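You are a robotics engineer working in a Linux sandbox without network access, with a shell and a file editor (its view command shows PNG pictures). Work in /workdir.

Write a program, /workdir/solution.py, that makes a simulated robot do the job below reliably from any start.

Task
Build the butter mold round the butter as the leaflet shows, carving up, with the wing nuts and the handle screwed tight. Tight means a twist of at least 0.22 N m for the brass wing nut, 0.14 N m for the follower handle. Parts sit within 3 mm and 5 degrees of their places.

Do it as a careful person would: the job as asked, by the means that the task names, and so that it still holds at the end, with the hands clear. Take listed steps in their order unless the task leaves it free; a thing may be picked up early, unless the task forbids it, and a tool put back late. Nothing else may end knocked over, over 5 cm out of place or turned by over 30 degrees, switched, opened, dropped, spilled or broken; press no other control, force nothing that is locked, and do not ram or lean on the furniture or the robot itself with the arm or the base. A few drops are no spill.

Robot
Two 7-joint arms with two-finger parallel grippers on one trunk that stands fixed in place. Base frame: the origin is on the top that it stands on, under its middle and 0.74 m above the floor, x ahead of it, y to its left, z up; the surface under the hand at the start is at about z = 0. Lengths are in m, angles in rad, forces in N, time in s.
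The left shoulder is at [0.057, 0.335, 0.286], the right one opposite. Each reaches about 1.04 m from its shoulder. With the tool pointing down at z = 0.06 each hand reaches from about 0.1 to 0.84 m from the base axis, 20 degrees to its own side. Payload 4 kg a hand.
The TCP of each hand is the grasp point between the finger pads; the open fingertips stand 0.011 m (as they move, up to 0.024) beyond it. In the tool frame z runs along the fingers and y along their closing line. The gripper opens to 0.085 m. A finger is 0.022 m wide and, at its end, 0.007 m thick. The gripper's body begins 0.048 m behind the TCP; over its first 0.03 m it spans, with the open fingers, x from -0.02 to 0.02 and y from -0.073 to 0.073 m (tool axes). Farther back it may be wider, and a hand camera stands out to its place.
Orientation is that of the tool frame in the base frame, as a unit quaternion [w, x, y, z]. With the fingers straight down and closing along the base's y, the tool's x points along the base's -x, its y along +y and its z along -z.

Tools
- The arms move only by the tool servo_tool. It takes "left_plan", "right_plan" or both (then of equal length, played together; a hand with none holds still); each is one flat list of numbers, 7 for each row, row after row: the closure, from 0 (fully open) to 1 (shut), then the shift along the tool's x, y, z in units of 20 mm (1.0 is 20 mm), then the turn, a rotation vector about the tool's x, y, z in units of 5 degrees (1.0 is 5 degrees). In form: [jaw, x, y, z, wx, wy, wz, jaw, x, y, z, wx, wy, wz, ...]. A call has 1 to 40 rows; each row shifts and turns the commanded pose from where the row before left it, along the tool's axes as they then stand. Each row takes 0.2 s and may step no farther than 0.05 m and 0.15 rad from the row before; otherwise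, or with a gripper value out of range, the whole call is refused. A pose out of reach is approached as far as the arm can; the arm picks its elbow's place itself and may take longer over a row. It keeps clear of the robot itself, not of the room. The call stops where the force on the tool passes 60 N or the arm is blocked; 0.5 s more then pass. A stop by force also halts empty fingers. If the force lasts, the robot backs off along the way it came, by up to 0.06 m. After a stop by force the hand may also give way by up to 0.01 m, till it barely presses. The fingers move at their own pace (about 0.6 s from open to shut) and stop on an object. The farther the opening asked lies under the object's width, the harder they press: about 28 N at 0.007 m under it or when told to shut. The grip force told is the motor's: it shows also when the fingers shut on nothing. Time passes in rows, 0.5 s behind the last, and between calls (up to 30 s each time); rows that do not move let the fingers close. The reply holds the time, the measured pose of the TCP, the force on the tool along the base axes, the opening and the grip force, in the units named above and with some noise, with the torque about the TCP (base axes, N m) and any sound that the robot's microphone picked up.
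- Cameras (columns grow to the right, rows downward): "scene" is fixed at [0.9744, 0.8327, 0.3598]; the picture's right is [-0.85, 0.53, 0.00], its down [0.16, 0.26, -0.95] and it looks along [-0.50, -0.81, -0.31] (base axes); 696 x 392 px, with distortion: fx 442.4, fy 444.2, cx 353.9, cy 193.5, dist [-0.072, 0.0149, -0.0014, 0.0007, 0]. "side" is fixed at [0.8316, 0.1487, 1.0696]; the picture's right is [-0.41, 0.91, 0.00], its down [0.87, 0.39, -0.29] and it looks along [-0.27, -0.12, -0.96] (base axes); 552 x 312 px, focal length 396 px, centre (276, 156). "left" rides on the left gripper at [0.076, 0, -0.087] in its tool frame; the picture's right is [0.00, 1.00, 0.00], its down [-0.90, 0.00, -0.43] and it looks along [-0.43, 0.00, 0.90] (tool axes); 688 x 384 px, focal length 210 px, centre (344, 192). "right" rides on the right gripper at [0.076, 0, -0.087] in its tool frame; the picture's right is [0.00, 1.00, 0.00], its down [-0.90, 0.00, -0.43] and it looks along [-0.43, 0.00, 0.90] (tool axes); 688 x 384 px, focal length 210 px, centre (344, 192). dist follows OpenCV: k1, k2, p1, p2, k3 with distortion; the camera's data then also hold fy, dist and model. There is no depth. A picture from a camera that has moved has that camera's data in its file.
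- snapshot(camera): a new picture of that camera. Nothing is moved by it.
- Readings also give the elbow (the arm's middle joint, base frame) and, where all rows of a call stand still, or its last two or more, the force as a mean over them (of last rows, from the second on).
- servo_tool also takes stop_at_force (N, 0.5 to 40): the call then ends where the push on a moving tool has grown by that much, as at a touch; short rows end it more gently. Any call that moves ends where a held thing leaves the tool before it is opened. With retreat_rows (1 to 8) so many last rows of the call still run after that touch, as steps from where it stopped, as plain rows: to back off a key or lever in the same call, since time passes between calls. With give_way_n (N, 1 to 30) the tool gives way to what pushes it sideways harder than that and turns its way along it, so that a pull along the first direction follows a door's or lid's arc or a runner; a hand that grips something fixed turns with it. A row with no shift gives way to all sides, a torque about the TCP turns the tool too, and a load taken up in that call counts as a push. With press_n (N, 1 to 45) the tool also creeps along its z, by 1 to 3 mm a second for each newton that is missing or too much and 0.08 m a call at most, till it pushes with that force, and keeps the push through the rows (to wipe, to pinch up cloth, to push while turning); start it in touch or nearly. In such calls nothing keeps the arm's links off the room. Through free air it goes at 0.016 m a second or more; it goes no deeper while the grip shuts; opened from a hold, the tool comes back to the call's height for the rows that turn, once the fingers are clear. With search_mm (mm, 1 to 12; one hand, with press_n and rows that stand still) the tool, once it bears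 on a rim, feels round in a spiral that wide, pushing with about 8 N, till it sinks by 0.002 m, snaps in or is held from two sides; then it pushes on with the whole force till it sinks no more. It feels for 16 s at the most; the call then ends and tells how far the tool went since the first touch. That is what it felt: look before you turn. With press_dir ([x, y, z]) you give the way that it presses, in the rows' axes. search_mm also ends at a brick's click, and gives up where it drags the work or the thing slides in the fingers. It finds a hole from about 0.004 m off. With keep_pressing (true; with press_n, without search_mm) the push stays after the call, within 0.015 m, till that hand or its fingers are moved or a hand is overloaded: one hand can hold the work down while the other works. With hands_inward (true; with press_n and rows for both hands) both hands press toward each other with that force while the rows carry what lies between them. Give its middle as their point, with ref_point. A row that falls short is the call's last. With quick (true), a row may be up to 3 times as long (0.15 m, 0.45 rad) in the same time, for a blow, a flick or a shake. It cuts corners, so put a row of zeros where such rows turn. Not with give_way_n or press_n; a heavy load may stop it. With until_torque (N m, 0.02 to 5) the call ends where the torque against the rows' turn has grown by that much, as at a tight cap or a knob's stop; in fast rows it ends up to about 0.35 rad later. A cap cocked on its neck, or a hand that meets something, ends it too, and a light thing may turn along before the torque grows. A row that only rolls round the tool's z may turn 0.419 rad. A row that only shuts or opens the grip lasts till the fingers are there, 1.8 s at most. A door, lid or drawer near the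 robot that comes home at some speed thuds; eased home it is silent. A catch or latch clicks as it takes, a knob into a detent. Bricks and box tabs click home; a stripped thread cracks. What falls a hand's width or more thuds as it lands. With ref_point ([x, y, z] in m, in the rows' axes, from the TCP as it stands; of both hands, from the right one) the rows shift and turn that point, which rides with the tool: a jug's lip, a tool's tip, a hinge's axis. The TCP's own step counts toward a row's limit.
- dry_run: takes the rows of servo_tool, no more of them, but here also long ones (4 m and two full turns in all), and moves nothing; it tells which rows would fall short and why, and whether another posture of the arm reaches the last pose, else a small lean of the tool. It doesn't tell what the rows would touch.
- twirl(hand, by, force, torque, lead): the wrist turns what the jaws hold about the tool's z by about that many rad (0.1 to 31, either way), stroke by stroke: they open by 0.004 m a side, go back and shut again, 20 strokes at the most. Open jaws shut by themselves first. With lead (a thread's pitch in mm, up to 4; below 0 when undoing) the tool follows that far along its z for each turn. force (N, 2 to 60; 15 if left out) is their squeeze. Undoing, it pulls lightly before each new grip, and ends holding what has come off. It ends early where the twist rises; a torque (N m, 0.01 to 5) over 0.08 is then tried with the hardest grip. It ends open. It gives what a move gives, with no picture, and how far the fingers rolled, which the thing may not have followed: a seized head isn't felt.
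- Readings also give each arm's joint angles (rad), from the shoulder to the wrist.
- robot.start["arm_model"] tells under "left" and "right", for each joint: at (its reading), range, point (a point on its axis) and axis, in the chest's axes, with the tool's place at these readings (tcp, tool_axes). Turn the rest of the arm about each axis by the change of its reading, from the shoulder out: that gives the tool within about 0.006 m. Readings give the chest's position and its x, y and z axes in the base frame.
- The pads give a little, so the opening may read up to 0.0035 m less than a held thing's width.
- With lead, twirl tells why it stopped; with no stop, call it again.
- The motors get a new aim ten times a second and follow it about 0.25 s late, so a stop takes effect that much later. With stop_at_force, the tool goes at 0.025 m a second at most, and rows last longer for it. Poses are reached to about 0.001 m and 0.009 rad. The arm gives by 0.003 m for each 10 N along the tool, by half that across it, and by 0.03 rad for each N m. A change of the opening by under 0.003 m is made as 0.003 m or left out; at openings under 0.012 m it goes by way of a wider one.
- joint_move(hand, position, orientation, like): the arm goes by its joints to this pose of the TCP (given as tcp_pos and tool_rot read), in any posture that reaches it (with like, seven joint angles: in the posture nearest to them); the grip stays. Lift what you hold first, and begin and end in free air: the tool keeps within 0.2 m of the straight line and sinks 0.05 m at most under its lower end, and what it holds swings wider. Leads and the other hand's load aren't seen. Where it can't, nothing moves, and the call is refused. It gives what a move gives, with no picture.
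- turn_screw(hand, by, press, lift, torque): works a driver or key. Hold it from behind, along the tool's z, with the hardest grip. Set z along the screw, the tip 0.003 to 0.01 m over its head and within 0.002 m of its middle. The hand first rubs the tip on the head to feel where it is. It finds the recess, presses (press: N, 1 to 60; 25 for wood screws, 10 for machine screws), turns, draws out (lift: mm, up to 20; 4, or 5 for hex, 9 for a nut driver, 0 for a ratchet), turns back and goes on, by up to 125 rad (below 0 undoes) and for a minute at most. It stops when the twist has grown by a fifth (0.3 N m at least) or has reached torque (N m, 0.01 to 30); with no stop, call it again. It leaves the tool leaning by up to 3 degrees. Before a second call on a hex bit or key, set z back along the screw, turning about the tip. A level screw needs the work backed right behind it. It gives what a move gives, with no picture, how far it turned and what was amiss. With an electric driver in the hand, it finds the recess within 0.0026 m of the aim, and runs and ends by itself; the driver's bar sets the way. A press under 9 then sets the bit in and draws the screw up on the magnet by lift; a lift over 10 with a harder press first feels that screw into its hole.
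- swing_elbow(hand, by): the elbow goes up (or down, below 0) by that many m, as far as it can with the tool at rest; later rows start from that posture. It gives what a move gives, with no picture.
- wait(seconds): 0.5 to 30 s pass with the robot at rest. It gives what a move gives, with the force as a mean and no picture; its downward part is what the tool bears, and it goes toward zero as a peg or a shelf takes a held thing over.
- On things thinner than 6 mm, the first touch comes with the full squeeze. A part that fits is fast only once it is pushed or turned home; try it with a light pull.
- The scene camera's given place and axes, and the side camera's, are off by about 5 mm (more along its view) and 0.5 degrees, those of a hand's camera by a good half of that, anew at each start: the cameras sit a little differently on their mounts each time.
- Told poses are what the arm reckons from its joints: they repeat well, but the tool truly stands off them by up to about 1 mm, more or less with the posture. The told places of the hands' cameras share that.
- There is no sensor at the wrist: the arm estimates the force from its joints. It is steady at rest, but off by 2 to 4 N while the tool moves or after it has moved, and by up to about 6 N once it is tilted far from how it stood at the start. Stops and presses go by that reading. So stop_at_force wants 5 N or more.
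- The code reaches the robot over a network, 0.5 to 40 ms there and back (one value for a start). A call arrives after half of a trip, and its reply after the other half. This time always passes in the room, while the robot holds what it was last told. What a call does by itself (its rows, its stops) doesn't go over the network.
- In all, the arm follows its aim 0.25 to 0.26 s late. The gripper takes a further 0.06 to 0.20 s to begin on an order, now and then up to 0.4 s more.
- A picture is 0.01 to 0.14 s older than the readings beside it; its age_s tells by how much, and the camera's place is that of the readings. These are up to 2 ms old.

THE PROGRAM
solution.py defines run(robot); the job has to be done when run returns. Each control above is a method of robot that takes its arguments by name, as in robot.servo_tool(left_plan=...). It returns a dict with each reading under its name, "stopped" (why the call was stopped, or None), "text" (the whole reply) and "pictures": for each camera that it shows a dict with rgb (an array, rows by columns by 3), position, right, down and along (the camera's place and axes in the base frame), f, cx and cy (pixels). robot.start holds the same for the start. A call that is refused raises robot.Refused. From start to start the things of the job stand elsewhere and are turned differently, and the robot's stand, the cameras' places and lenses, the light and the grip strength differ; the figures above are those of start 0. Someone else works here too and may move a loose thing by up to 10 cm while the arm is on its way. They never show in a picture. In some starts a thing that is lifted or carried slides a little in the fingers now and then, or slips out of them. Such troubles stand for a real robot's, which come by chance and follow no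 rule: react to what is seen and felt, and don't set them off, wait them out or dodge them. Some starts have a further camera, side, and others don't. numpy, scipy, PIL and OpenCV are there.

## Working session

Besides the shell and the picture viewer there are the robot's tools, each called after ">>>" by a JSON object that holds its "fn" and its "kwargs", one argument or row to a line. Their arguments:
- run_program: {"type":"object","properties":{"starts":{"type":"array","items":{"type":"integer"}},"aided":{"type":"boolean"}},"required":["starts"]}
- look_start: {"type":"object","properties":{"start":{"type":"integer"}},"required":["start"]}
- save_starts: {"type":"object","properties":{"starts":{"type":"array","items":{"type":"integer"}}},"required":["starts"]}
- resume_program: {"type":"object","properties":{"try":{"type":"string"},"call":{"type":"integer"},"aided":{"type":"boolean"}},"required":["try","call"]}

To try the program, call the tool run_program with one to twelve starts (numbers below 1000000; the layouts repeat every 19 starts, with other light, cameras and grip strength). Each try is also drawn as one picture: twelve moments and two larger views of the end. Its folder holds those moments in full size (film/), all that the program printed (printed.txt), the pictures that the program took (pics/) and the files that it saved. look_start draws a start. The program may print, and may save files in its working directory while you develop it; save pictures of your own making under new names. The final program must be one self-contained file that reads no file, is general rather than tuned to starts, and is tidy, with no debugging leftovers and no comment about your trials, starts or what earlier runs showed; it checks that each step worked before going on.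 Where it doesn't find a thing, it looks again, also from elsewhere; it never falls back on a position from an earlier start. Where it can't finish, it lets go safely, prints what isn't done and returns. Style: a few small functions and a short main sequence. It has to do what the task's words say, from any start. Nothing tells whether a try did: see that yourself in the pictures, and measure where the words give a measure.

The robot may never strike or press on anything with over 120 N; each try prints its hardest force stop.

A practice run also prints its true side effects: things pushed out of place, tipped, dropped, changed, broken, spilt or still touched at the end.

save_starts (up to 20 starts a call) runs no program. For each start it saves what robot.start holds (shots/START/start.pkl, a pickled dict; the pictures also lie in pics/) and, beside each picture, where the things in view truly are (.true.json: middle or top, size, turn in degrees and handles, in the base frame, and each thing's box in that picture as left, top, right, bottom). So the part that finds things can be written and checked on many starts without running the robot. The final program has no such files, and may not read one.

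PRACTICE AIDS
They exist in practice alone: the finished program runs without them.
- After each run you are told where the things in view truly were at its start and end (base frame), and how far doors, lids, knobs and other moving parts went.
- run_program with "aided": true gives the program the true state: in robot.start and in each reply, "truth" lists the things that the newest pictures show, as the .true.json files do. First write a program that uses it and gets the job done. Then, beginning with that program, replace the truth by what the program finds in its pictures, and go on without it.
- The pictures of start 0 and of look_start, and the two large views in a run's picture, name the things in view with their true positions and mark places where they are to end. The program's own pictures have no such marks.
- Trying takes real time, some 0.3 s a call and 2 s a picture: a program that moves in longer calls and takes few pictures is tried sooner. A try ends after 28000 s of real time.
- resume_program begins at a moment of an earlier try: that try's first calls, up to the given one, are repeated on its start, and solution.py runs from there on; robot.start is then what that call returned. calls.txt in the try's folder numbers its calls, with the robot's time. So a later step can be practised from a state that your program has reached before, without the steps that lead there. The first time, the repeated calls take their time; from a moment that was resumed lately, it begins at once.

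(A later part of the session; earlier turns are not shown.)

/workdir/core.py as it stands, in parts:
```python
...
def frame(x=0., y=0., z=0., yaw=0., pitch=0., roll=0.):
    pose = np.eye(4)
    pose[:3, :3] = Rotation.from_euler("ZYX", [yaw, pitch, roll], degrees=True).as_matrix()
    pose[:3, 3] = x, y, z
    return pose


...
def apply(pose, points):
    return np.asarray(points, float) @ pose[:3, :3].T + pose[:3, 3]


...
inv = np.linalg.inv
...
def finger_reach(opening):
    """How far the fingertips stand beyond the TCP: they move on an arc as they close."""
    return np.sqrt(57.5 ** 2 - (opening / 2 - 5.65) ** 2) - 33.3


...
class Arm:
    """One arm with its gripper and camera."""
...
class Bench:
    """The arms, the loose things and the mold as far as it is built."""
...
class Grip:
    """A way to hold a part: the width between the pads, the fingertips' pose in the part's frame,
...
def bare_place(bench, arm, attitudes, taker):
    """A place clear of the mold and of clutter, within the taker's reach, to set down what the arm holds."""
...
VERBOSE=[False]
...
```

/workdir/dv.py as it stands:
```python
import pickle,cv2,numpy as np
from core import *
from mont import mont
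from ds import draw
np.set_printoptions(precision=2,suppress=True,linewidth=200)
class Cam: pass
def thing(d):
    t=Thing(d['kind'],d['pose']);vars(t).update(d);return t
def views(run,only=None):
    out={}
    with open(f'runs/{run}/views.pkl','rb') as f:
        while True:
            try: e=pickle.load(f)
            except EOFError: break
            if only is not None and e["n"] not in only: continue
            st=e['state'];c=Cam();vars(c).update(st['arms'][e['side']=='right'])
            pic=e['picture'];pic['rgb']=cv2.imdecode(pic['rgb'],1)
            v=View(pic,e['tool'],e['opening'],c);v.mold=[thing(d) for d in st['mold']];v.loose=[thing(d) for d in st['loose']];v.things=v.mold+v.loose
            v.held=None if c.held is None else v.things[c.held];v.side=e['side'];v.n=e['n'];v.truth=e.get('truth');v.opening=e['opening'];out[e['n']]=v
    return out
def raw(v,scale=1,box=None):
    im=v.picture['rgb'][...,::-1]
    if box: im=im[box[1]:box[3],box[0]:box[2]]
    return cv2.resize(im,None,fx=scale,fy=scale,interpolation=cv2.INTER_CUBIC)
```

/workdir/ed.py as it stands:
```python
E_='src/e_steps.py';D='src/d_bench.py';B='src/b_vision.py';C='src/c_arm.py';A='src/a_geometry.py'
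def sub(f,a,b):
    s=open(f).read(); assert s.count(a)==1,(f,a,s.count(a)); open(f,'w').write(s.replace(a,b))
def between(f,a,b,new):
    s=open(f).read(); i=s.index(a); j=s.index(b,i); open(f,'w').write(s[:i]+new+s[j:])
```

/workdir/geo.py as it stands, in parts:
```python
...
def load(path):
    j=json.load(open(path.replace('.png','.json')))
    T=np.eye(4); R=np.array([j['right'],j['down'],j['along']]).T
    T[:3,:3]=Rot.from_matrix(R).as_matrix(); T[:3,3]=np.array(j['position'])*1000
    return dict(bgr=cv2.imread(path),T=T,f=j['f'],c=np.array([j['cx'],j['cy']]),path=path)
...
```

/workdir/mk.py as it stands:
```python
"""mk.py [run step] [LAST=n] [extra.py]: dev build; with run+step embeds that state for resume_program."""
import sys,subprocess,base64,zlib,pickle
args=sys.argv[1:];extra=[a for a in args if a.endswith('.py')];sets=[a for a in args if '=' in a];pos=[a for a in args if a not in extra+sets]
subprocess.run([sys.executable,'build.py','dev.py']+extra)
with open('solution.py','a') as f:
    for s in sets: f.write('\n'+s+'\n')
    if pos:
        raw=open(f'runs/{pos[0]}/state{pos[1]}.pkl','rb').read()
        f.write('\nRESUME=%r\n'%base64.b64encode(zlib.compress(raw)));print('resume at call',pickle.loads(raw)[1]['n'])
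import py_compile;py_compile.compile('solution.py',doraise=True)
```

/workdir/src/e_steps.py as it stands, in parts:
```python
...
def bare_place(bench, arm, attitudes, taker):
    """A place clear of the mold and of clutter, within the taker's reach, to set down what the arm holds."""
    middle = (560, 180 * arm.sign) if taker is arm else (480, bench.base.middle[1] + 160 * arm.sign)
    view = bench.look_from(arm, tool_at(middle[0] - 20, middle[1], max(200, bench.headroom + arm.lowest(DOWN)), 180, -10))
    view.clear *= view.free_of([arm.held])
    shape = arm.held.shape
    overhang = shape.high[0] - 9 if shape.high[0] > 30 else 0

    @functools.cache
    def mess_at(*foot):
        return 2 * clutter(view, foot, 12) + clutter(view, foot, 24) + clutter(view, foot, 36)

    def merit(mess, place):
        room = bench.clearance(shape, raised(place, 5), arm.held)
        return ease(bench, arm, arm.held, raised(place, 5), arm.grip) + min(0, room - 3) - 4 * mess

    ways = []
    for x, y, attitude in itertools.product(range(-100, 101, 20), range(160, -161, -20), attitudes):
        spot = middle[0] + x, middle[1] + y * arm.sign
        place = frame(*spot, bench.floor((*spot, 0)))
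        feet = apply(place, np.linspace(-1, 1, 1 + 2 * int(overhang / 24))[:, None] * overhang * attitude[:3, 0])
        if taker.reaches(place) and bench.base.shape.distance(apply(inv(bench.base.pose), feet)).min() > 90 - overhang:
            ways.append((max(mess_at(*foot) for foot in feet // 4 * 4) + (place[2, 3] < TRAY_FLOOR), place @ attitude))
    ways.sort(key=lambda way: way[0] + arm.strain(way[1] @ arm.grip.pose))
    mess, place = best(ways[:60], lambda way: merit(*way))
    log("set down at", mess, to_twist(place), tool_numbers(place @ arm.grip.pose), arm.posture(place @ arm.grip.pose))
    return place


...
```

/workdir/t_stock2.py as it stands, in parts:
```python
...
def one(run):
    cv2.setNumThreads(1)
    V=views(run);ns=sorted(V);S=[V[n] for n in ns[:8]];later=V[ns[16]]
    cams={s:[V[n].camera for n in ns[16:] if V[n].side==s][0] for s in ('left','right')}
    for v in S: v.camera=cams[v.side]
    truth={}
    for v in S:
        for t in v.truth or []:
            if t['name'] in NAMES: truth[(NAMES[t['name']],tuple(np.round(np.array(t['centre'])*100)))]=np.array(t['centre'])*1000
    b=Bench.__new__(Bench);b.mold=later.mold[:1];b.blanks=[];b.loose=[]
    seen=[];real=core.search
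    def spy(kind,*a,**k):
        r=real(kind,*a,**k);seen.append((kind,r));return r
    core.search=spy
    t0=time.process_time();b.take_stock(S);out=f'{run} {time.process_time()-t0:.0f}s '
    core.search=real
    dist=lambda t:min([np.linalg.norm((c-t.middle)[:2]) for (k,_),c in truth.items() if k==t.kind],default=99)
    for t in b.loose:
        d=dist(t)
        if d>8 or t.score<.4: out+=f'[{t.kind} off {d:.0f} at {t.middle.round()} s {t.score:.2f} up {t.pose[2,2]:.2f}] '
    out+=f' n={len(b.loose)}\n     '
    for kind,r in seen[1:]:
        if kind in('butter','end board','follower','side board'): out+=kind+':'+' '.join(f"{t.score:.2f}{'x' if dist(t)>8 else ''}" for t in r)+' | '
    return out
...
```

```bash
cd /workdir && python - <<'E'
from ed import *
sub(E_,'1 + 2 * int(overhang / 24))','1 + 2 * int(overhang / 28 + .99))')
sub(E_,'for foot in feet // 4 * 4)','for foot in (feet / 4).round() * 4)')
E
python mk.py && cat > /tmp/t.py <<'E'
from dv import *
import core,time
core.VERBOSE[0]=True
for run,n in [('037_start157',114),('037_start129',237)]:
    v=views(run,only=[n])[n]
    b=Bench.__new__(Bench);b.mold=v.mold;b.loose=v.loose;b.failed_grips=[];b.blanks=[]
    arms=[]
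    for side in('left','right'):
        a=Arm.__new__(Arm);a.side=side;a.sign=1 if side=='left' else -1;a.shoulder=np.array([57,335*a.sign,286]);a.held=None;arms.append(a)
    b.arms=arms;a=arms[0];a.held=v.held;a.in_hand=v.camera.in_hand
    a.grip=Grip(12,inv(a.in_hand)@frame(z=finger_reach(12)))
    b.look_from=lambda *x:v
    t0=time.process_time();bare_place(b,a,[frame(yaw=y) for y in range(0,360,45)],a);print(time.process_time()-t0)
E
OMP_NUM_THREADS=1 timeout 200 python - < /tmp/t.py; OMP_NUM_THREADS=1 timeout 400 python t_stock2.py 034_start129 034_start143 034_start164 034_start168 034_start132 034_start161 2>&1 | cut -c1-420
```

```text
1830 lines
best 60 -8.0 7
set down at 3.0 [620.  60.   0.   0.   0.   0.] [574.82  59.93  91.28 179.96   0.06  -0.  ] (array([336.99, 186.05, 562.87]), np.float64(72.19991923485712), np.float64(58.871136373747), np.float64(-27.946294899599778))
2.399345211
best 60 -5.17 0
set down at 2.29 [540. 340.   4.   0.   0.  90.] [539.8  364.73  94.54  89.89   0.24   0.  ] (array([312.45, 352.55, 620.18]), np.float64(96.04070064921277), np.float64(46.5187640217688), np.float64(93.73191528167426))
2.256805818
multiprocessing.pool.RemoteTraceback: 
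"""
Traceback (most recent call last):
  File "/workdir/t_stock2.py", line 20, in one
    t0=time.process_time();b.take_stock(S);out=f'{run} {time.process_time()-t0:.0f}s '
                           ~~~~~~~~~~~~^^^
  File "/workdir/core.py", line 1012, in take_stock
    for thing in search(kind, views, areas, self.things, self.missing(kind) + 2, (), self.searches > 1)]
                                                                                     ^^^^^^^^^^^^^
AttributeError: 'Bench' object has no attribute 'searches'
"""

The above exception was the direct cause of the following exception:

Traceback (most recent call last):
  File "/workdir/t_stock2.py", line 32, in <module>
    for o in p.imap(one,sys.argv[1:]): print(o,flush=True)
             ~~~~~~^^^^^^^^^^^^^^^^^^
AttributeError: 'Bench' object has no attribute 'searches'
```

```bash
cd /workdir && sed -i 's/b.blanks=\[\];b.loose=\[\]/b.blanks=[];b.loose=[];b.searches=1/' t_stock2.py && OMP_NUM_THREADS=1 timeout 400 python t_stock2.py 034_start129 034_start143 034_start164 034_start168 034_start132 034_start161 2>&1 | cut -c1-420
```

```text
034_start129 90s [wing nut off 1 at [580. 244.  14.] s 0.37 up 1.00]  n=14
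     follower:0.65 0.39x 0.20x | side board:0.81 0.73 | end board:0.65 0.61 0.53x | butter:0.89 0.28x | 
034_start143 104s [wing nut off 1 at [587. 145.  13.] s 0.30 up 1.00]  n=14
     follower:0.73 0.29x 0.23x | side board:0.69 0.66 | end board:0.57x 0.32x | butter:0.36x 0.24x | end board:0.52 0.49 | butter:0.55 | 
034_start164 78s  n=14
     follower:0.79 0.51x | side board:0.66 0.57 | end board:0.61 0.49 0.46x | butter:0.67 0.38x | end board:0.48 0.29x | 
034_start168 91s [wing nut off 2 at [629. 194.  14.] s 0.34 up 1.00]  n=14
     follower:0.74 0.33x | side board:0.71 0.68 | end board:0.59 0.48x | butter:0.66 0.35x | end board:0.58 0.24x | 
034_start132 79s  n=14
     follower:0.80 0.45x | side board:0.83 0.73 | end board:0.76 0.71 0.36x 0.22x | butter:0.90 0.39x | 
034_start161 92s  n=14
     follower:0.76 0.29x | side board:0.78 0.74 | end board:0.67 0.36x 0.22x | butter:0.63 0.43x 0.35x | end board:0.61 0.56x | 
```

>>> {"fn": "run_program", "kwargs": {
  "starts": [300,301,302,303,304,305,306,307],
  "aided": true
}}

```text
start 300: the program ran to its end; ended at 1238 s after 711 calls; force stops 0; side effects: none; picture: runs/038_start300/film.png
truly, at the start (base frame, m): mold base middle [0.468, 0.031, 0.062], turned 57.0 degrees; carved plate middle [0.385, 0.275, 0.018], turned 90.0 degrees; butter block middle [0.575, -0.31, 0.03], turned 110.0 degrees; side board middle [0.375, -0.25, 0.046], turned 90.0 degrees; end board middle [0.49, -0.31, 0.039], turned 90.0 degrees; yoke middle [0.425, 0.382, 0.02], turned 90.0 degrees; side board middle [0.43, -0.25, 0.046], turned 90.0 degrees; end board middle [0.49, -0.19, 0.039], turned 90.0 degrees; yoke middle [0.425, 0.432, 0.02], turned 90.0 degrees; follower board middle [0.48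, 0.275, 0.025], turned 90.0 degrees; brass wing nut middle [0.58, 0.245, 0.014], turned 90.0 degrees; brass wing nut middle [0.582, 0.355, 0.012], turned 69.0 degrees; follower handle middle [0.514, 0.505, 0.015], turned 79.0 degrees; enamel tray middle [0.485, -0.25, 0.01], turned 90.0 degrees; enamel tray middle [0.485, 0.33, 0.008], turned 90.0 degrees; butter mold leaflet middle [0.186, -0.018, 0.133], turned 85.0 degrees
truly, at the end (base frame, m): mold base middle [0.469, 0.032, 0.062], turned 57.0 degrees; carved plate middle [0.47, 0.033, 0.036], turned 57.0 degrees; butter block middle [0.47, 0.034, 0.068], turned -123.0 degrees; side board middle [0.44, 0.052, 0.058], turned -123.0 degrees; end board middle [0.433, -0.023, 0.065], turned 147.0 degrees; yoke middle [0.514, 0.101, 0.1], turned 58.0 degrees; side board middle [0.499, 0.014, 0.058], turned 57.0 degrees; end board middle [0.505, 0.089, 0.065], turned 146.0 degrees; yoke middle [0.425, -0.037, 0.1], turned 59.0 degrees; follower board middle [0.47, 0.033, 0.107], turned 56.0 degrees; brass wing nut middle [0.514, 0.102, 0.126], turned -158.0 degrees; brass wing nut middle [0.424, -0.037, 0.126], turned 6.0 degrees; follower handle middle [0.47, 0.033, 0.137], turned -150.0 degrees; enamel tray middle [0.485, 0.33, 0.008], turned 90.0 degrees; enamel tray middle [0.485, -0.25, 0.01], turned 90.0 degrees; yellow t-shirt middle [0.163, -0.437, 0.034], its own corners (two of the hem, then the upper outer ends) [[0.163, -0.367, 0.002], [0.163, -0.424, 0.001], [0.069, -0.465, 0.001], [0.245, -0.377, 0.005]], the middle of its top edge [0.158, -0.528, 0.002], 21% lying open
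[]

start 301: the program ran to its end; ended at 1217 s after 699 calls; force stops 0; side effects: none; picture: runs/038_start301/film.png
truly, at the start (base frame, m): mold base middle [0.547, 0.003, 0.062], turned -177.0 degrees; carved plate middle [0.435, 0.225, 0.018], turned 90.0 degrees; butter block middle [0.608, -0.25, 0.03], turned -64.0 degrees; side board middle [0.425, -0.3, 0.046], turned 90.0 degrees; end board middle [0.54, -0.36, 0.039], turned 90.0 degrees; yoke middle [0.475, 0.332, 0.02], turned 90.0 degrees; side board middle [0.48, -0.3, 0.046], turned 90.0 degrees; end board middle [0.54, -0.24, 0.039], turned 90.0 degrees; yoke middle [0.643, 0.431, 0.018], turned 124.0 degrees; follower board middle [0.53, 0.225, 0.025], turned 90.0 degrees; brass wing nut middle [0.63, 0.195, 0.014], turned 90.0 degrees; brass wing nut middle [0.606, 0.286, 0.012], turned -115.0 degrees; follower handle middle [0.645, 0.351, 0.019], turned 0.0 degrees; enamel tray middle [0.535, -0.3, 0.01], turned 90.0 degrees; enamel tray middle [0.535, 0.28, 0.008], turned 90.0 degrees; butter mold leaflet middle [0.229, -0.034, 0.133], turned 83.0 degrees
truly, at the end (base frame, m): mold base middle [0.548, 0.003, 0.062], turned -177.0 degrees; carved plate middle [0.548, 0.003, 0.036], turned -177.0 degrees; butter block middle [0.55, 0.004, 0.068], turned 3.0 degrees; side board middle [0.545, 0.037, 0.058], turned -177.0 degrees; end board middle [0.48, 0.001, 0.065], turned 92.0 degrees; yoke middle [0.631, 0.007, 0.1], turned 3.0 degrees; side board middle [0.55, -0.032, 0.058], turned 3.0 degrees; end board middle [0.614, 0.005, 0.065], turned 94.0 degrees; yoke middle [0.466, -0.002, 0.1], turned 3.0 degrees; follower board middle [0.546, 0.002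, 0.107], turned -178.0 degrees; brass wing nut middle [0.63, 0.007, 0.126], turned -144.0 degrees; brass wing nut middle [0.465, -0.002, 0.126], turned 15.0 degrees; follower handle middle [0.546, 0.002, 0.137], turned -69.0 degrees; enamel tray middle [0.535, -0.3, 0.01], turned 90.0 degrees; enamel tray middle [0.535, 0.28, 0.008], turned 90.0 degrees; yellow t-shirt middle [0.213, -0.487, 0.034], its own corners (two of the hem, then the upper outer ends) [[0.213, -0.417, 0.002], [0.213, -0.474, 0.001], [0.119, -0.515, 0.001], [0.295, -0.427, 0.005]], the middle of its top edge [0.208, -0.578, 0.002], 21% lying open
[]

start 302: the program ran to its end; ended at 1274 s after 714 calls; force stops 0; side effects: none; picture: runs/038_start302/film.png
truly, at the start (base frame, m): mold base middle [0.486, -0.075, 0.062], turned 26.0 degrees; carved plate middle [0.435, 0.175, 0.018], turned 90.0 degrees; butter block middle [0.635, -0.368, 0.03], turned 90.0 degrees; side board middle [0.447, -0.338, 0.046], turned 91.0 degrees; end board middle [0.563, -0.395, 0.039], turned 91.0 degrees; yoke middle [0.475, 0.282, 0.02], turned 90.0 degrees; side board middle [0.502, -0.337, 0.046], turned 91.0 degrees; end board middle [0.56, -0.275, 0.039], turned 91.0 degrees; yoke middle [0.489, 0.384, 0.018], turned -147.0 degrees; follower board middle [0.53, 0.175, 0.025], turned 90.0 degrees; brass wing nut middle [0.63, 0.145, 0.014], turned 90.0 degrees; brass wing nut middle [0.632, 0.398, 0.008], turned -44.0 degrees; follower handle middle [0.648, 0.296, 0.019], turned -147.0 degrees; enamel tray middle [0.535, 0.23, 0.008], turned 90.0 degrees; butter mold leaflet middle [0.248, -0.061, 0.133], turned 89.0 degrees; enamel tray middle [0.557, -0.336, 0.01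], turned 91.0 degrees
truly, at the end (base frame, m): mold base middle [0.488, -0.076, 0.062], turned 25.0 degrees; carved plate middle [0.488, -0.075, 0.036], turned -155.0 degrees; butter block middle [0.489, -0.076, 0.068], turned -155.0 degrees; side board middle [0.474, -0.044, 0.058], turned -155.0 degrees; end board middle [0.429, -0.103, 0.065], turned 115.0 degrees; yoke middle [0.564, -0.04, 0.1], turned 25.0 degrees; side board middle [0.504, -0.107, 0.058], turned 25.0 degrees; end board middle [0.549, -0.045, 0.065], turned 116.0 degrees; yoke middle [0.414, -0.111, 0.1], turned -155.0 degrees; follower board middle [0.49, -0.075, 0.107], turned 24.0 degrees; brass wing nut middle [0.563, -0.041, 0.126], turned -152.0 degrees; brass wing nut middle [0.413, -0.111, 0.126], turned 5.0 degrees; follower handle middle [0.49, -0.075, 0.137], turned -125.0 degrees; enamel tray middle [0.556, -0.335, 0.01], turned 91.0 degrees; enamel tray middle [0.535, 0.23, 0.008], turned 90.0 degrees; yellow t-shirt middle [0.213, -0.537, 0.034], its own corners (two of the hem, then the upper outer ends) [[0.213, -0.467, 0.002], [0.213, -0.524, 0.001], [0.119, -0.565, 0.001], [0.295, -0.477, 0.005]], the middle of its top edge [0.208, -0.628, 0.002], 21% lying open
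Setback: the left arm stopped in row 2 (left hand): the held thing left the tool; the commanded pose is now the measured one.
[]

start 303: the program ran to its end; ended at 1267 s after 728 calls; force stops 0; side effects: none; picture: runs/038_start303/film.png
truly, at the start (base frame, m): mold base middle [0.426, 0.045, 0.062], turned 170.0 degrees; carved plate middle [0.385, 0.225, 0.018], turned 90.0 degrees; butter block middle [0.575, -0.359, 0.03], turned -76.0 degrees; side board middle [0.361, -0.299, 0.046], turned 93.0 degrees; end board middle [0.479, -0.352, 0.039], turned 93.0 degrees; yoke middle [0.54, 0.439, 0.018], turned 0.0 degrees; side board middle [0.416, -0.296, 0.046], turned 93.0 degrees; end board middle [0.473, -0.232, 0.039], turned 93.0 degrees; yoke middle [0.595, 0.449, 0.018], turned 167.0 degrees; follower board middle [0.48, 0.225, 0.025], turned 90.0 degrees; brass wing nut middle [0.58, 0.195, 0.014], turned 90.0 degrees; brass wing nut middle [0.375, 0.399, 0.012], turned -23.0 degrees; follower handle middle [0.438, 0.393, 0.019], turned -6.0 degrees; enamel tray middle [0.471, -0.293, 0.01], turned 93.0 degrees; enamel tray middle [0.485, 0.28, 0.008], turned 90.0 degrees; butter mold leaflet middle [0.185, -0.024, 0.133], turned 91.0 degrees
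truly, at the end (base frame, m): mold base middle [0.428, 0.045, 0.062], turned 170.0 degrees; carved plate middle [0.428, 0.044, 0.036], turned 170.0 degrees; butter block middle [0.43, 0.045, 0.068], turned -10.0 degrees; side board middle [0.422, 0.01, 0.058], turned -10.0 degrees; end board middle [0.494, 0.034, 0.065], turned 80.0 degrees; yoke middle [0.346, 0.059, 0.1], turned -9.0 degrees; side board middle [0.434, 0.079, 0.058], turned 170.0 degrees; end board middle [0.362, 0.056, 0.065], turned 80.0 degrees; yoke middle [0.509, 0.03, 0.1], turned -9.0 degrees; follower board middle [0.427, 0.045, 0.107], turned 169.0 degrees; brass wing nut middle [0.346, 0.059, 0.126], turned -158.0 degrees; brass wing nut middle [0.51, 0.03, 0.126], turned 19.0 degrees; follower handle middle [0.427, 0.045, 0.137], turned -84.0 degrees; enamel tray middle [0.471, -0.293, 0.01], turned 93.0 degrees; enamel tray middle [0.483, 0.28, 0.008], turned 91.0 degrees; yellow t-shirt middle [0.163, -0.486, 0.034], its own corners (two of the hem, then the upper outer ends) [[0.163, -0.417, 0.002], [0.163, -0.474, 0.001], [0.07, -0.515, 0.001], [0.245, -0.427, 0.005]], the middle of its top edge [0.158, -0.577, 0.002], 21% lying open
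Setback: the fingers met something at the wing nut.
[]

start 304: the program ran to its end; ended at 1440 s after 789 calls; force stops 0; side effects: none; picture: runs/038_start304/film.png
truly, at the start (base frame, m): mold base middle [0.466, -0.01, 0.062], turned -111.0 degrees; carved plate middle [0.435, 0.225, 0.018], turned 90.0 degrees; butter block middle [0.617, -0.376, 0.03], turned -109.0 degrees; side board middle [0.435, -0.298, 0.046], turned 87.0 degrees; end board middle [0.547, -0.363, 0.039], turned 87.0 degrees; yoke middle [0.475, 0.332, 0.02], turned 90.0 degrees; side board middle [0.49, -0.301, 0.046], turned 87.0 degrees; end board middle [0.553, -0.244, 0.039], turned 87.0 degrees; yoke middle [0.649, 0.438, 0.016], turned 68.0 degrees; follower board middle [0.53, 0.225, 0.025], turned 90.0 degrees; brass wing nut middle [0.63, 0.195, 0.014], turned 90.0 degrees; brass wing nut middle [0.636, 0.327, 0.012], turned -114.0 degrees; follower handle middle [0.499, 0.449, 0.015], turned 89.0 degrees; butter mold leaflet middle [0.231, -0.043, 0.133], turned 95.0 degrees; enamel tray middle [0.545, -0.303, 0.01], turned 87.0 degrees; enamel tray middle [0.535, 0.28, 0.008], turned 90.0 degrees
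truly, at the end (base frame, m): mold base middle [0.467, -0.011, 0.062], turned -111.0 degrees; carved plate middle [0.467, -0.01, 0.036], turned 69.0 degrees; butter block middle [0.467, -0.009, 0.068], turned 68.0 degrees; side board middle [0.499, -0.023, 0.058], turned 69.0 degrees; end board middle [0.443, -0.072, 0.065], turned 159.0 degrees; yoke middle [0.497, 0.067, 0.1], turned 69.0 degrees; side board middle [0.434, 0.002, 0.058], turned -111.0 degrees; end board middle [0.491, 0.052, 0.065], turned 159.0 degrees; yoke middle [0.437, -0.088, 0.1], turned 69.0 degrees; follower board middle [0.467, -0.01, 0.107], turned 68.0 degrees; brass wing nut middle [0.497, 0.067, 0.126], turned 22.0 degrees; brass wing nut middle [0.436, -0.088, 0.126], turned 11.0 degrees; follower handle middle [0.467, -0.01, 0.137], turned -104.0 degrees; enamel tray middle [0.545, -0.303, 0.01], turned 87.0 degrees; enamel tray middle [0.534, 0.28, 0.008], turned 90.0 degrees; yellow t-shirt middle [0.213, -0.487, 0.034], its own corners (two of the hem, then the upper outer ends) [[0.213, -0.417, 0.002], [0.213, -0.474, 0.001], [0.119, -0.515, 0.001], [0.295, -0.427, 0.005]], the middle of its top edge [0.208, -0.578, 0.002], 21% lying open
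Setback: the fingers met something at the wing nut.
Setback: the fingers did not close on the wing nut.
[]

start 305: the program ran to its end; ended at 1373 s after 758 calls; force stops 0; side effects: none; picture: runs/038_start305/film.png
truly, at the start (base frame, m): mold base middle [0.49, -0.017, 0.062], turned 179.0 degrees; carved plate middle [0.385, 0.175, 0.018], turned 90.0 degrees; butter block middle [0.568, -0.347, 0.03], turned 90.0 degrees; side board middle [0.368, -0.348, 0.046], turned 90.0 degrees; end board middle [0.483, -0.407, 0.039], turned 90.0 degrees; yoke middle [0.425, 0.282, 0.02], turned 90.0 degrees; side board middle [0.423, -0.347, 0.046], turned 90.0 degrees; end board middle [0.483, -0.287, 0.039], turned 90.0 degrees; yoke middle [0.442, 0.367, 0.018], turned -161.0 degrees; follower board middle [0.48, 0.175, 0.025], turned 90.0 degrees; brass wing nut middle [0.58, 0.145, 0.014], turned 90.0 degrees; brass wing nut middle [0.548, 0.235, 0.012], turned 144.0 degrees; follower handle middle [0.604, 0.394, 0.015], turned 19.0 degrees; enamel tray middle [0.485, 0.23, 0.008], turned 90.0 degrees; enamel tray middle [0.478, -0.347, 0.01], turned 90.0 degrees; butter mold leaflet middle [0.194, -0.041, 0.133], turned 91.0 degrees
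truly, at the end (base frame, m): mold base middle [0.492, -0.019, 0.062], turned 178.0 degrees; carved plate middle [0.492, -0.019, 0.036], turned 177.0 degrees; butter block middle [0.494, -0.019, 0.068], turned 177.0 degrees; side board middle [0.494, 0.016, 0.058], turned 178.0 degrees; end board middle [0.425, -0.016, 0.065], turned 88.0 degrees; yoke middle [0.575, -0.022, 0.1], turned -1.0 degrees; side board middle [0.491, -0.054, 0.058], turned -2.0 degrees; end board middle [0.559, -0.021, 0.065], turned 87.0 degrees; yoke middle [0.409, -0.017, 0.1], turned 178.0 degrees; follower board middle [0.491, -0.019, 0.107], turned 177.0 degrees; brass wing nut middle [0.575, -0.022, 0.126], turned -151.0 degrees; brass wing nut middle [0.409, -0.016, 0.126], turned 14.0 degrees; follower handle middle [0.491, -0.019, 0.137], turned -133.0 degrees; enamel tray middle [0.478, -0.347, 0.01], turned 90.0 degrees; enamel tray middle [0.485, 0.23, 0.008], turned 90.0 degrees; yellow t-shirt middle [0.163, -0.537, 0.034], its own corners (two of the hem, then the upper outer ends) [[0.163, -0.467, 0.002], [0.163, -0.524, 0.001], [0.069, -0.565, 0.001], [0.245, -0.477, 0.005]], the middle of its top edge [0.158, -0.628, 0.002], 21% lying open
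Setback: the left arm stopped in row 2 (left hand): the held thing left the tool; the commanded pose is now the measured one.
[]

start 306: the program ran to its end; ended at 1231 s after 692 calls; force stops 0; side effects: none; picture: runs/038_start306/film.png
truly, at the start (base frame, m): mold base middle [0.428, -0.068, 0.062], turned 25.0 degrees; carved plate middle [0.385, 0.175, 0.018], turned 90.0 degrees; butter block middle [0.586, -0.36, 0.03], turned 86.0 degrees; side board middle [0.386, -0.346, 0.046], turned 86.0 degrees; end board middle [0.497, -0.414, 0.039], turned 86.0 degrees; yoke middle [0.407, 0.322, 0.02], turned -65.0 degrees; side board middle [0.441, -0.35, 0.046], turned 86.0 degrees; end board middle [0.505, -0.294, 0.039], turned 86.0 degrees; yoke middle [0.534, 0.391, 0.018], turned 41.0 degrees; follower board middle [0.48, 0.175, 0.025], turned 90.0 degrees; brass wing nut middle [0.58, 0.145, 0.014], turned 90.0 degrees; brass wing nut middle [0.542, 0.261, 0.012], turned 77.0 degrees; follower handle middle [0.4, 0.446, 0.015], turned -36.0 degrees; enamel tray middle [0.496, -0.354, 0.01], turned 86.0 degrees; enamel tray middle [0.485, 0.23, 0.008], turned 90.0 degrees; butter mold leaflet middle [0.193, -0.062, 0.133], turned 89.0 degrees
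truly, at the end (base frame, m): mold base middle [0.428, -0.069, 0.062], turned 25.0 degrees; carved plate middle [0.428, -0.069, 0.036], turned -156.0 degrees; butter block middle [0.43, -0.069, 0.068], turned -155.0 degrees; side board middle [0.443, -0.101, 0.058], turned 25.0 degrees; end board middle [0.368, -0.097, 0.065], turned 114.0 degrees; yoke middle [0.504, -0.034, 0.1], turned -155.0 degrees; side board middle [0.414, -0.037, 0.058], turned -155.0 degrees; end board middle [0.489, -0.04, 0.065], turned 115.0 degrees; yoke middle [0.354, -0.104, 0.1], turned 25.0 degrees; follower board middle [0.43, -0.068, 0.107], turned 24.0 degrees; brass wing nut middle [0.504, -0.035, 0.126], turned -169.0 degrees; brass wing nut middle [0.353, -0.104, 0.126], turned -4.0 degrees; follower handle middle [0.43, -0.068, 0.137], turned 0.0 degrees; enamel tray middle [0.496, -0.354, 0.01], turned 86.0 degrees; enamel tray middle [0.485, 0.229, 0.008], turned 90.0 degrees; yellow t-shirt middle [0.163, -0.536, 0.034], its own corners (two of the hem, then the upper outer ends) [[0.163, -0.467, 0.002], [0.163, -0.524, 0.001], [0.07, -0.565, 0.001], [0.245, -0.477, 0.005]], the middle of its top edge [0.158, -0.627, 0.002], 21% lying open
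[]

start 307: the program ran to its end; ended at 1215 s after 703 calls; force stops 0; side effects: none; picture: runs/038_start307/film.png
truly, at the start (base frame, m): mold base middle [0.479, 0.004, 0.062], turned 155.0 degrees; carved plate middle [0.435, 0.225, 0.018], turned 90.0 degrees; butter block middle [0.636, -0.334, 0.03], turned -167.0 degrees; side board middle [0.437, -0.304, 0.046], turned 96.0 degrees; end board middle [0.557, -0.353, 0.039], turned 96.0 degrees; yoke middle [0.475, 0.332, 0.02], turned 90.0 degrees; side board middle [0.491, -0.299, 0.046], turned 96.0 degrees; end board middle [0.545, -0.233, 0.039], turned 96.0 degrees; yoke middle [0.445, 0.449, 0.018], turned -174.0 degrees; follower board middle [0.53, 0.225, 0.025], turned 90.0 degrees; brass wing nut middle [0.63, 0.195, 0.014], turned 90.0 degrees; brass wing nut middle [0.629, 0.346, 0.012], turned -17.0 degrees; follower handle middle [0.533, 0.454, 0.015], turned 111.0 degrees; butter mold leaflet middle [0.232, -0.045, 0.133], turned 94.0 degrees; enamel tray middle [0.546, -0.293, 0.01], turned 96.0 degrees; enamel tray middle [0.535, 0.28, 0.008], turned 90.0 degrees
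truly, at the end (base frame, m): mold base middle [0.479, 0.003, 0.062], turned 154.0 degrees; carved plate middle [0.48, 0.003, 0.036], turned 155.0 degrees; butter block middle [0.481, 0.002, 0.068], turned 154.0 degrees; side board middle [0.464, -0.028, 0.058], turned -26.0 degrees; end board middle [0.539, -0.026, 0.065], turned 64.0 degrees; yoke middle [0.405, 0.039, 0.1], turned -25.0 degrees; side board middle [0.494, 0.035, 0.058], turned 154.0 degrees; end board middle [0.419, 0.032, 0.065], turned -116.0 degrees; yoke middle [0.553, -0.033, 0.1], turned -25.0 degrees; follower board middle [0.479, 0.004, 0.107], turned 153.0 degrees; brass wing nut middle [0.404, 0.039, 0.126], turned -159.0 degrees; brass wing nut middle [0.554, -0.033, 0.126], turned 20.0 degrees; follower handle middle [0.479, 0.004, 0.137], turned -110.0 degrees; enamel tray middle [0.546, -0.293, 0.01], turned 96.0 degrees; enamel tray middle [0.535, 0.28, 0.008], turned 90.0 degrees; yellow t-shirt middle [0.213, -0.487, 0.034], its own corners (two of the hem, then the upper outer ends) [[0.213, -0.417, 0.002], [0.213, -0.474, 0.001], [0.119, -0.515, 0.001], [0.295, -0.427, 0.005]], the middle of its top edge [0.208, -0.578, 0.002], 21% lying open
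[]
```

```bash
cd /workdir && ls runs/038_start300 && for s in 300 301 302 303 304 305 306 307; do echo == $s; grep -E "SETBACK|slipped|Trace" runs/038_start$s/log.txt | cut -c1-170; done
```

```text
calls.log
calls.txt
film
film.png
log.txt
pics
printed.txt
solution.py
state0.pkl
state1.pkl
state10.pkl
state11.pkl
state12.pkl
state13.pkl
state14.pkl
state2.pkl
state3.pkl
state4.pkl
state5.pkl
state6.pkl
state7.pkl
state8.pkl
state9.pkl
texts.log
views.pkl
== 300
== 301
== 302
570 989 SETBACK the left arm stopped in row 2 (left hand): the held thing left the tool; the commanded pose is now the measured one
== 303
415 710 SETBACK the fingers met something at the wing nut
== 304
428 776 SETBACK the fingers met something at the wing nut
443 802 SETBACK the fingers did not close on the wing nut
== 305
569 1021 SETBACK the left arm stopped in row 2 (left hand): the held thing left the tool; the commanded pose is now the measured one
== 306
== 307
```

```bash
cd /workdir && cat > fin.py <<'E'
"""fin.py runs: offsets of every part from its seat at the end (truth of the last views), in the mold frame"""
import pickle,sys,numpy as np
from core import *
SEAT={'carved plate':[(0,0,36)],'butter block':[(0,0,68)],'side board':[(0,35,58),(0,-35,58)],'end board':[(66.7,0,65),(-66.7,0,65)],'yoke':[(83,0,100),(-83,0,100)],
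      'brass wing nut':[(83,0,126),(-83,0,126)],'follower board':[(0,0,107)],'follower handle':[(0,0,137)]}
for run in sys.argv[1:]:
    last=[]
    with open(f'runs/{run}/views.pkl','rb') as f:
        while True:
            try: last=(last+[pickle.load(f)['truth']])[-4:]
            except EOFError: break
    things=[t for tr in last for t in tr]
    b=[t for t in things if t['name']=='mold base'][-1]
    Bp=frame(*np.array(b['centre'][:2])*1000,0,b['yaw'])
    out={}
    for t in things:
        if t['name'] in SEAT:
            p=apply(inv(Bp),np.array(t['centre'])*1000)
            s=min(SEAT[t['name']],key=lambda s:np.linalg.norm(p-s))
            out[t['name'].split()[-1][:4]+t['name'][0]+str(SEAT[t['name']].index(s))]=(p-s).round(1).tolist()
    print(run,' '.join(f'{k}{v}'.replace(' ','') for k,v in sorted(out.items())))
E
OMP_NUM_THREADS=1 timeout 300 python fin.py 038_start30{0,1,2,3,4,5,6,7}; for s in 300 301 302 303 304 305 306 307; do echo == $s; grep -B1 -A0 -E " (mold|STEP)" runs/038_start$s/log.txt | grep "   at" | awk '{print $4,$6}' | tr '\n' ';'; echo; done
```

```text
038_start300 blocb0[2.2,0.3,0.0] boare0[0.7,0.9,0.0] boare1[1.0,0.2,0.0] boarf0[1.4,-0.3,0.0] boars0[1.0,0.2,0.0] boars1[1.2,0.0,0.0] handf0[1.4,-0.3,0.0] nutb0[0.2,0.4,0.0] nutb1[0.6,0.2,0.0] platc0[1.4,-0.3,0.0] yokey0[-0.6,-0.2,0.0] yokey1[1.2,-0.7,0.0]
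038_start301 blocb0[-2.0,-0.9,0.0] boare0[1.3,-1.6,0.0] boare1[0.7,1.5,0.0] boarf0[2.0,0.9,0.0] boars0[-0.2,0.1,0.0] boars1[1.2,0.9,0.0] handf0[2.0,0.9,0.0] nutb0[0.1,0.6,0.0] nutb1[0.9,0.3,0.0] platc0[0.0,0.0,0.0] yokey0[-0.9,0.7,0.0] yokey1[-0.1,0.3,0.0]
038_start302 blocb0[0.9,-0.4,0.0] boare0[1.7,2.3,0.0] boare1[1.8,0.5,0.0] boarf0[2.2,0.1,0.0] boars0[0.8,-0.1,0.0] boars1[1.4,0.1,0.0] handf0[2.2,0.1,0.0] nutb0[-0.2,0.0,0.0] nutb1[0.2,-0.0,0.0] platc0[0.4,0.9,0.0] yokey0[1.1,0.5,0.0] yokey1[1.1,-0.4,0.0]
038_start303 blocb0[-2.0,-0.3,0.0] boare0[0.2,0.6,0.0] boare1[-0.2,-0.6,0.0] boarf0[1.0,0.2,0.0] boars0[-0.2,0.5,0.0] boars1[-0.0,0.5,0.0] handf0[1.0,0.2,0.0] nutb0[0.2,0.5,0.0] nutb1[-0.4,0.5,0.0] platc0[-0.2,1.0,0.0] yokey0[0.2,0.5,0.0] yokey1[0.6,0.7,0.0]
038_start304 blocb0[-1.9,-0.7,0.0] boare0[-1.2,-0.5,0.0] boare1[-0.7,-0.2,0.0] boarf0[-0.9,-0.4,0.0] boars0[-0.3,-0.8,0.0] boars1[-0.3,-0.5,0.0] handf0[-0.9,-0.4,0.0] nutb0[-0.0,-1.3,0.0] nutb1[-0.6,0.1,0.0] platc0[-0.9,-0.4,0.0] yokey0[-0.4,-0.4,0.0] yokey1[-0.6,0.1,0.0]
038_start305 blocb0[-2.0,-0.1,0.0] boare0[0.4,-0.7,0.0] boare1[-0.3,-0.3,0.0] boarf0[1.0,0.0,0.0] boars0[-0.2,0.0,0.0] boars1[-0.8,-0.0,0.0] handf0[1.0,0.0,0.0] nutb0[0.1,-0.1,0.0] nutb1[-0.1,0.1,0.0] platc0[0.0,-0.0,0.0] yokey0[0.0,0.9,0.0] yokey1[-0.1,0.1,0.0]
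038_start306 blocb0[1.8,-0.8,0.0] boare0[0.8,0.5,0.0] boare1[0.5,-0.0,0.0] boarf0[2.2,0.1,0.0] boars0[0.8,-0.1,0.0] boars1[0.1,-0.3,0.0] handf0[2.2,0.1,0.0] nutb0[0.2,-1.3,0.0] nutb1[0.2,-0.0,0.0] platc0[0.0,0.0,0.0] yokey0[0.7,-0.4,0.0] yokey1[1.1,-0.4,0.0]
038_start307 blocb0[-2.2,0.0,0.0] boare0[-0.1,0.2,0.0] boare1[0.1,-0.2,0.0] boarf0[0.4,-0.9,0.0] boars0[-0.1,-0.6,0.0] boars1[0.5,-0.3,0.0] handf0[0.4,-0.9,0.0] nutb0[0.2,0.5,0.0] nutb1[-0.2,-0.5,0.0] platc0[-0.9,-0.4,0.0] yokey0[-0.7,0.1,0.0] yokey1[0.7,-0.1,0.0]
== 300

== 301

== 302

== 303

== 304

== 305

== 306

== 307
```

```bash
cd /workdir && for s in 300 301 302 303 304 305 306 307; do echo == $s; grep -E "STEP" runs/038_start$s/log.txt | awk '{printf "%s:%s ",$4,$1}'; echo; grep -E "sits (end|butter|foll)|pressed" runs/038_start$s/log.txt | sed 's/  */ /g;s/sits //' | awk '$1>100 || /butter/' | cut -c1-70 | grep -v "pressed .* 0.0 0.0 0.0\|pressed .* -0.0 " | paste - - | cut -c1-150; done
```

```text
== 300
0:0 1:55 2:82 3:112 4:146 5:180 6:214 7:257 8:280 9:304 10:421 11:555 12:588 13:698 14:710 
112 220 butter [-1.6 -0.19 -0.97 -0.08 0.33 0.22] 0.95	141 267 pressed -0.12 0.0 0.0 -0.0
214 382 end board [ 0.72 -0.02 0. 0. 0. -0.52] 0.97	248 435 end board [-1.68 -0.98 -0.01 0.01 0. -0.37] 1.0
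251 442 pressed 0.33 -1.68 -0.98 -0.37	257 447 end board [-0.79 -0.79 -0.01 0.01 0. -0.55] 0.98
558 951 end board [ 0.8 0.12 -0. -0. -0. -0.45] 0.96	561 961 end board [-0.41 -1.03 -0.01 0.01 0. -0.6 ] 0.77
588 1008 follower [-0.21 0.18 -0.04 0. 0. -0.19] 0.91	710 1218 end board [ 0.86 0.09 -0.02 -0. -0. -0.09] 0.81
710 1218 end board [-0.31 -0.16 0.01 0. -0. -0.08] 0.6	710 1218 follower [ 0.59 -0.13 -0.1 -0. 0.02 -0.89] 0.85
== 301
0:0 1:51 2:78 3:108 4:142 5:176 6:210 7:244 8:269 9:293 10:400 11:533 12:566 13:686 14:698 
108 211 butter [-1.56 -0.8 -0.04 0.01 0.01 -0.04] 0.93	137 258 pressed -0.22 0.0 0.0 -0.0
210 368 end board [-0.64 -0.28 -0. 0.02 0. -0.18] 0.91	244 419 end board [ 0.33 -0.45 -0.01 0.01 -0. 0.43] 0.98
536 914 end board [-0.57 0.64 -0. -0.01 0. 0.34] 0.75	539 924 end board [ 0.68 -0.5 -0. 0.01 -0. 0.72] 0.98
566 971 follower [ 1.44 -0.75 -1.45 0.03 0.5 0.04] 0.95	698 1197 end board [-0.57 1.32 0.01 -0.02 -0. -0.09] 0.83
698 1197 end board [ 1.41 0.63 0.02 -0.01 0. -0.16] 0.91	698 1197 follower [ 1.33 0.16 -0.13 -0.01 0. -0.97] 0.9
== 302
0:0 1:51 2:78 3:108 4:142 5:176 6:208 7:242 8:267 9:291 10:401 11:549 12:612 13:701 14:713 
108 212 butter [-0.43 0.49 -1.14 -0.03 0.21 0.09] 0.95	208 369 end board [ 0.3 0.27 -0. 0.01 0. -0.35] 0.94
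242 421 end board [-0.11 -0.84 -0.01 0.01 -0. -0.01] 1.0	552 950 end board [ 0.5 0.74 -0. -0.01 -0. -0.12] 0.94
556 961 end board [ 0.29 -0.77 -0.01 0.01 0. -0.26] 0.95	612 1084 follower [ 1.77 -0.64 -0.84 0.02 0.31 0.09] 0.85
713 1255 end board [ 1.44 -1.39 0.03 0.02 0. 0.8 ] 0.78	713 1255 end board [ 0.35 -0.94 0.01 0.01 0. -0.12] 0.78
713 1255 follower [ 1.43 -0.13 -0.07 0.02 -0.01 -0.92] 0.86	
== 303
0:0 1:51 2:78 3:106 4:140 5:174 6:217 7:251 8:274 9:296 10:404 11:572 12:607 13:715 14:727 
106 208 butter [-1.62 -0.45 -0.96 0.01 0.57 0.31] 0.95	203 363 pressed -0.27 0.0 0.0 -0.0
208 368 end board [ 1.76 -0.07 0. 0. 0. -0.09] 0.95	211 375 pressed -0.37 1.76 -0.07 -0.09
217 380 end board [ 0.4 -0.18 0. 0. 0. -0.15] 0.96	251 433 end board [ 1.08 -0.02 0. 0.01 0. -0.04] 0.76
575 982 end board [ 0.13 -0.79 -0. 0.01 0. -0.16] 0.99	579 992 end board [ 0.45 0.12 -0. -0. -0. -0.29] 0.65
607 1042 follower [ 1.41 0.14 -0.02 0. -0. 0.15] 0.67	727 1248 end board [ 0.39 -0.21 0.02 0. 0. -0.05] 0.81
727 1248 end board [ 0.71 0.44 0.01 -0.01 0. -0.02] 0.72	727 1248 follower [ 0.47 -0.22 -0.13 -0.01 -0. -0.98] 0.85
== 304
0:0 1:51 2:78 3:108 4:141 5:173 6:207 7:250 8:275 9:297 10:417 11:620 12:655 13:776 14:788 
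108 214 butter [-1.71 0.15 -0.06 -0. 0.01 -0.23] 0.85	207 377 end board [ 0.06 0.13 0.01 -0.03 0. -0.12] 0.97
241 431 end board [ 1.55 -0.33 -0.01 0. 0. -0.55] 0.97	244 439 pressed 0.13 1.55 -0.33 -0.55
250 444 end board [-0.64 -0.27 -0. 0. 0. -0.23] 0.96	623 1135 end board [-0.04 0.1 -0. -0. 0. 0.02] 0.97
627 1145 end board [-0.45 -0.32 -0. 0. -0. -0.06] 0.65	655 1193 follower [ 0.42 0.49 -1.48 -0.02 0.28 0.27] 0.98
788 1421 end board [ 0.03 -0.06 -0.03 0. -0. -0.09] 0.81	788 1421 end board [-0.51 0.41 0.79 0.04 -0.04 0.83] 0.7
788 1421 follower [ 0.35 0.06 -0.08 -0. 0.01 -0.95] 0.89	
== 305
0:0 1:51 2:78 3:106 4:140 5:174 6:208 7:242 8:267 9:291 10:401 11:548 12:613 13:745 14:757 
106 210 butter [-1.2 0.1 -0.07 0. 0.01 0. ] 0.82	169 313 pressed 0.38 0.0 0.0 -0.0
203 366 pressed 0.73 0.0 0.0 -0.0	208 370 end board [ 0.06 -0.05 -0. 0.01 0. -0.49] 0.86
242 422 end board [-0.3 -0.45 -0. 0.01 -0. 0.27] 0.98	552 984 end board [ 0.07 0.29 -0. -0. -0. -0.28] 0.69
556 995 end board [ 0.02 -0.39 -0. 0.01 0. -0.12] 0.98	613 1119 follower [ 1.54 -0.47 -1.38 0.01 0.34 -0.04] 0.85
757 1354 end board [ 0.31 1.11 0.01 -0.01 -0. -0.33] 0.7	757 1354 end board [ 0.32 -0.03 0. 0. -0. -0.15] 0.76
757 1354 follower [ 1.16 0.34 -0.11 -0.02 0.02 -0.93] 0.84	
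== 306
0:0 1:51 2:78 3:108 4:142 5:176 6:210 7:243 8:268 9:292 10:401 11:554 12:585 13:679 14:691 
108 213 butter [-1.11 0.57 -1.39 -0.08 0.29 0.39] 0.95	205 368 pressed 0.13 0.0 0.0 -0.0
210 372 end board [ 0.75 -0.12 -0.01 0.02 -0. 0.61] 0.95	238 419 pressed 0.13 0.0 0.0 -0.0
243 423 end board [-0.03 -0.39 -0. 0. 0. -0.33] 0.96	557 981 end board [ 0.55 0.08 0. -0. 0. 0.73] 0.88
560 990 end board [-0.33 -0.47 -0. 0.01 0. -0.3 ] 0.97	585 1035 follower [ 1.27 -0.42 -1.3 -0.01 0.38 -0.01] 0.92
691 1211 end board [ 1. -1.16 0.02 0.01 0. 0.35] 0.72	691 1211 end board [-0.44 -0.65 0.02 0.01 0. 0.04] 0.81
691 1211 follower [ 1.53 -0.05 -0.2 0.02 0.01 -0.88] 0.84	
== 307
0:0 1:51 2:78 3:108 4:142 5:176 6:219 7:261 8:286 9:310 10:422 11:556 12:591 13:690 14:702 
108 206 butter [ 1.68 -0.12 -1.29 -0.09 -0.46 -0.06] 0.98	210 369 end board [ 1.95 -0.2 -0. -0. 0. 0.49] 1.0
213 376 pressed -0.07 1.95 -0.2 0.49	219 381 end board [-0.18 0.43 0. -0.01 -0. 0.51] 0.96
252 435 end board [2.1 0.36 0. 0. 0.01 0.15] 0.84	255 443 pressed 0.13 2.1 0.36 0.15
261 448 end board [-0.46 0.2 0. 0. -0. -0.02] 0.75	559 951 end board [ 0.14 0.51 -0. -0.01 0. 0.02] 0.96
563 961 end board [-0.68 -0.76 0.02 -0.06 0.01 -1.15] 0.72	591 1011 follower [ 0.61 0.3 0. -0. -0. 0.47] 0.81
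702 1194 end board [ 0.07 0.83 -0. -0.01 -0. 0.02] 0.8	702 1194 end board [-0.33 0.09 -0. 0. -0. -0.61] 0.7
702 1194 follower [-0.33 -0.24 -0.03 -0.02 0. -0.9 ] 0.81	
```

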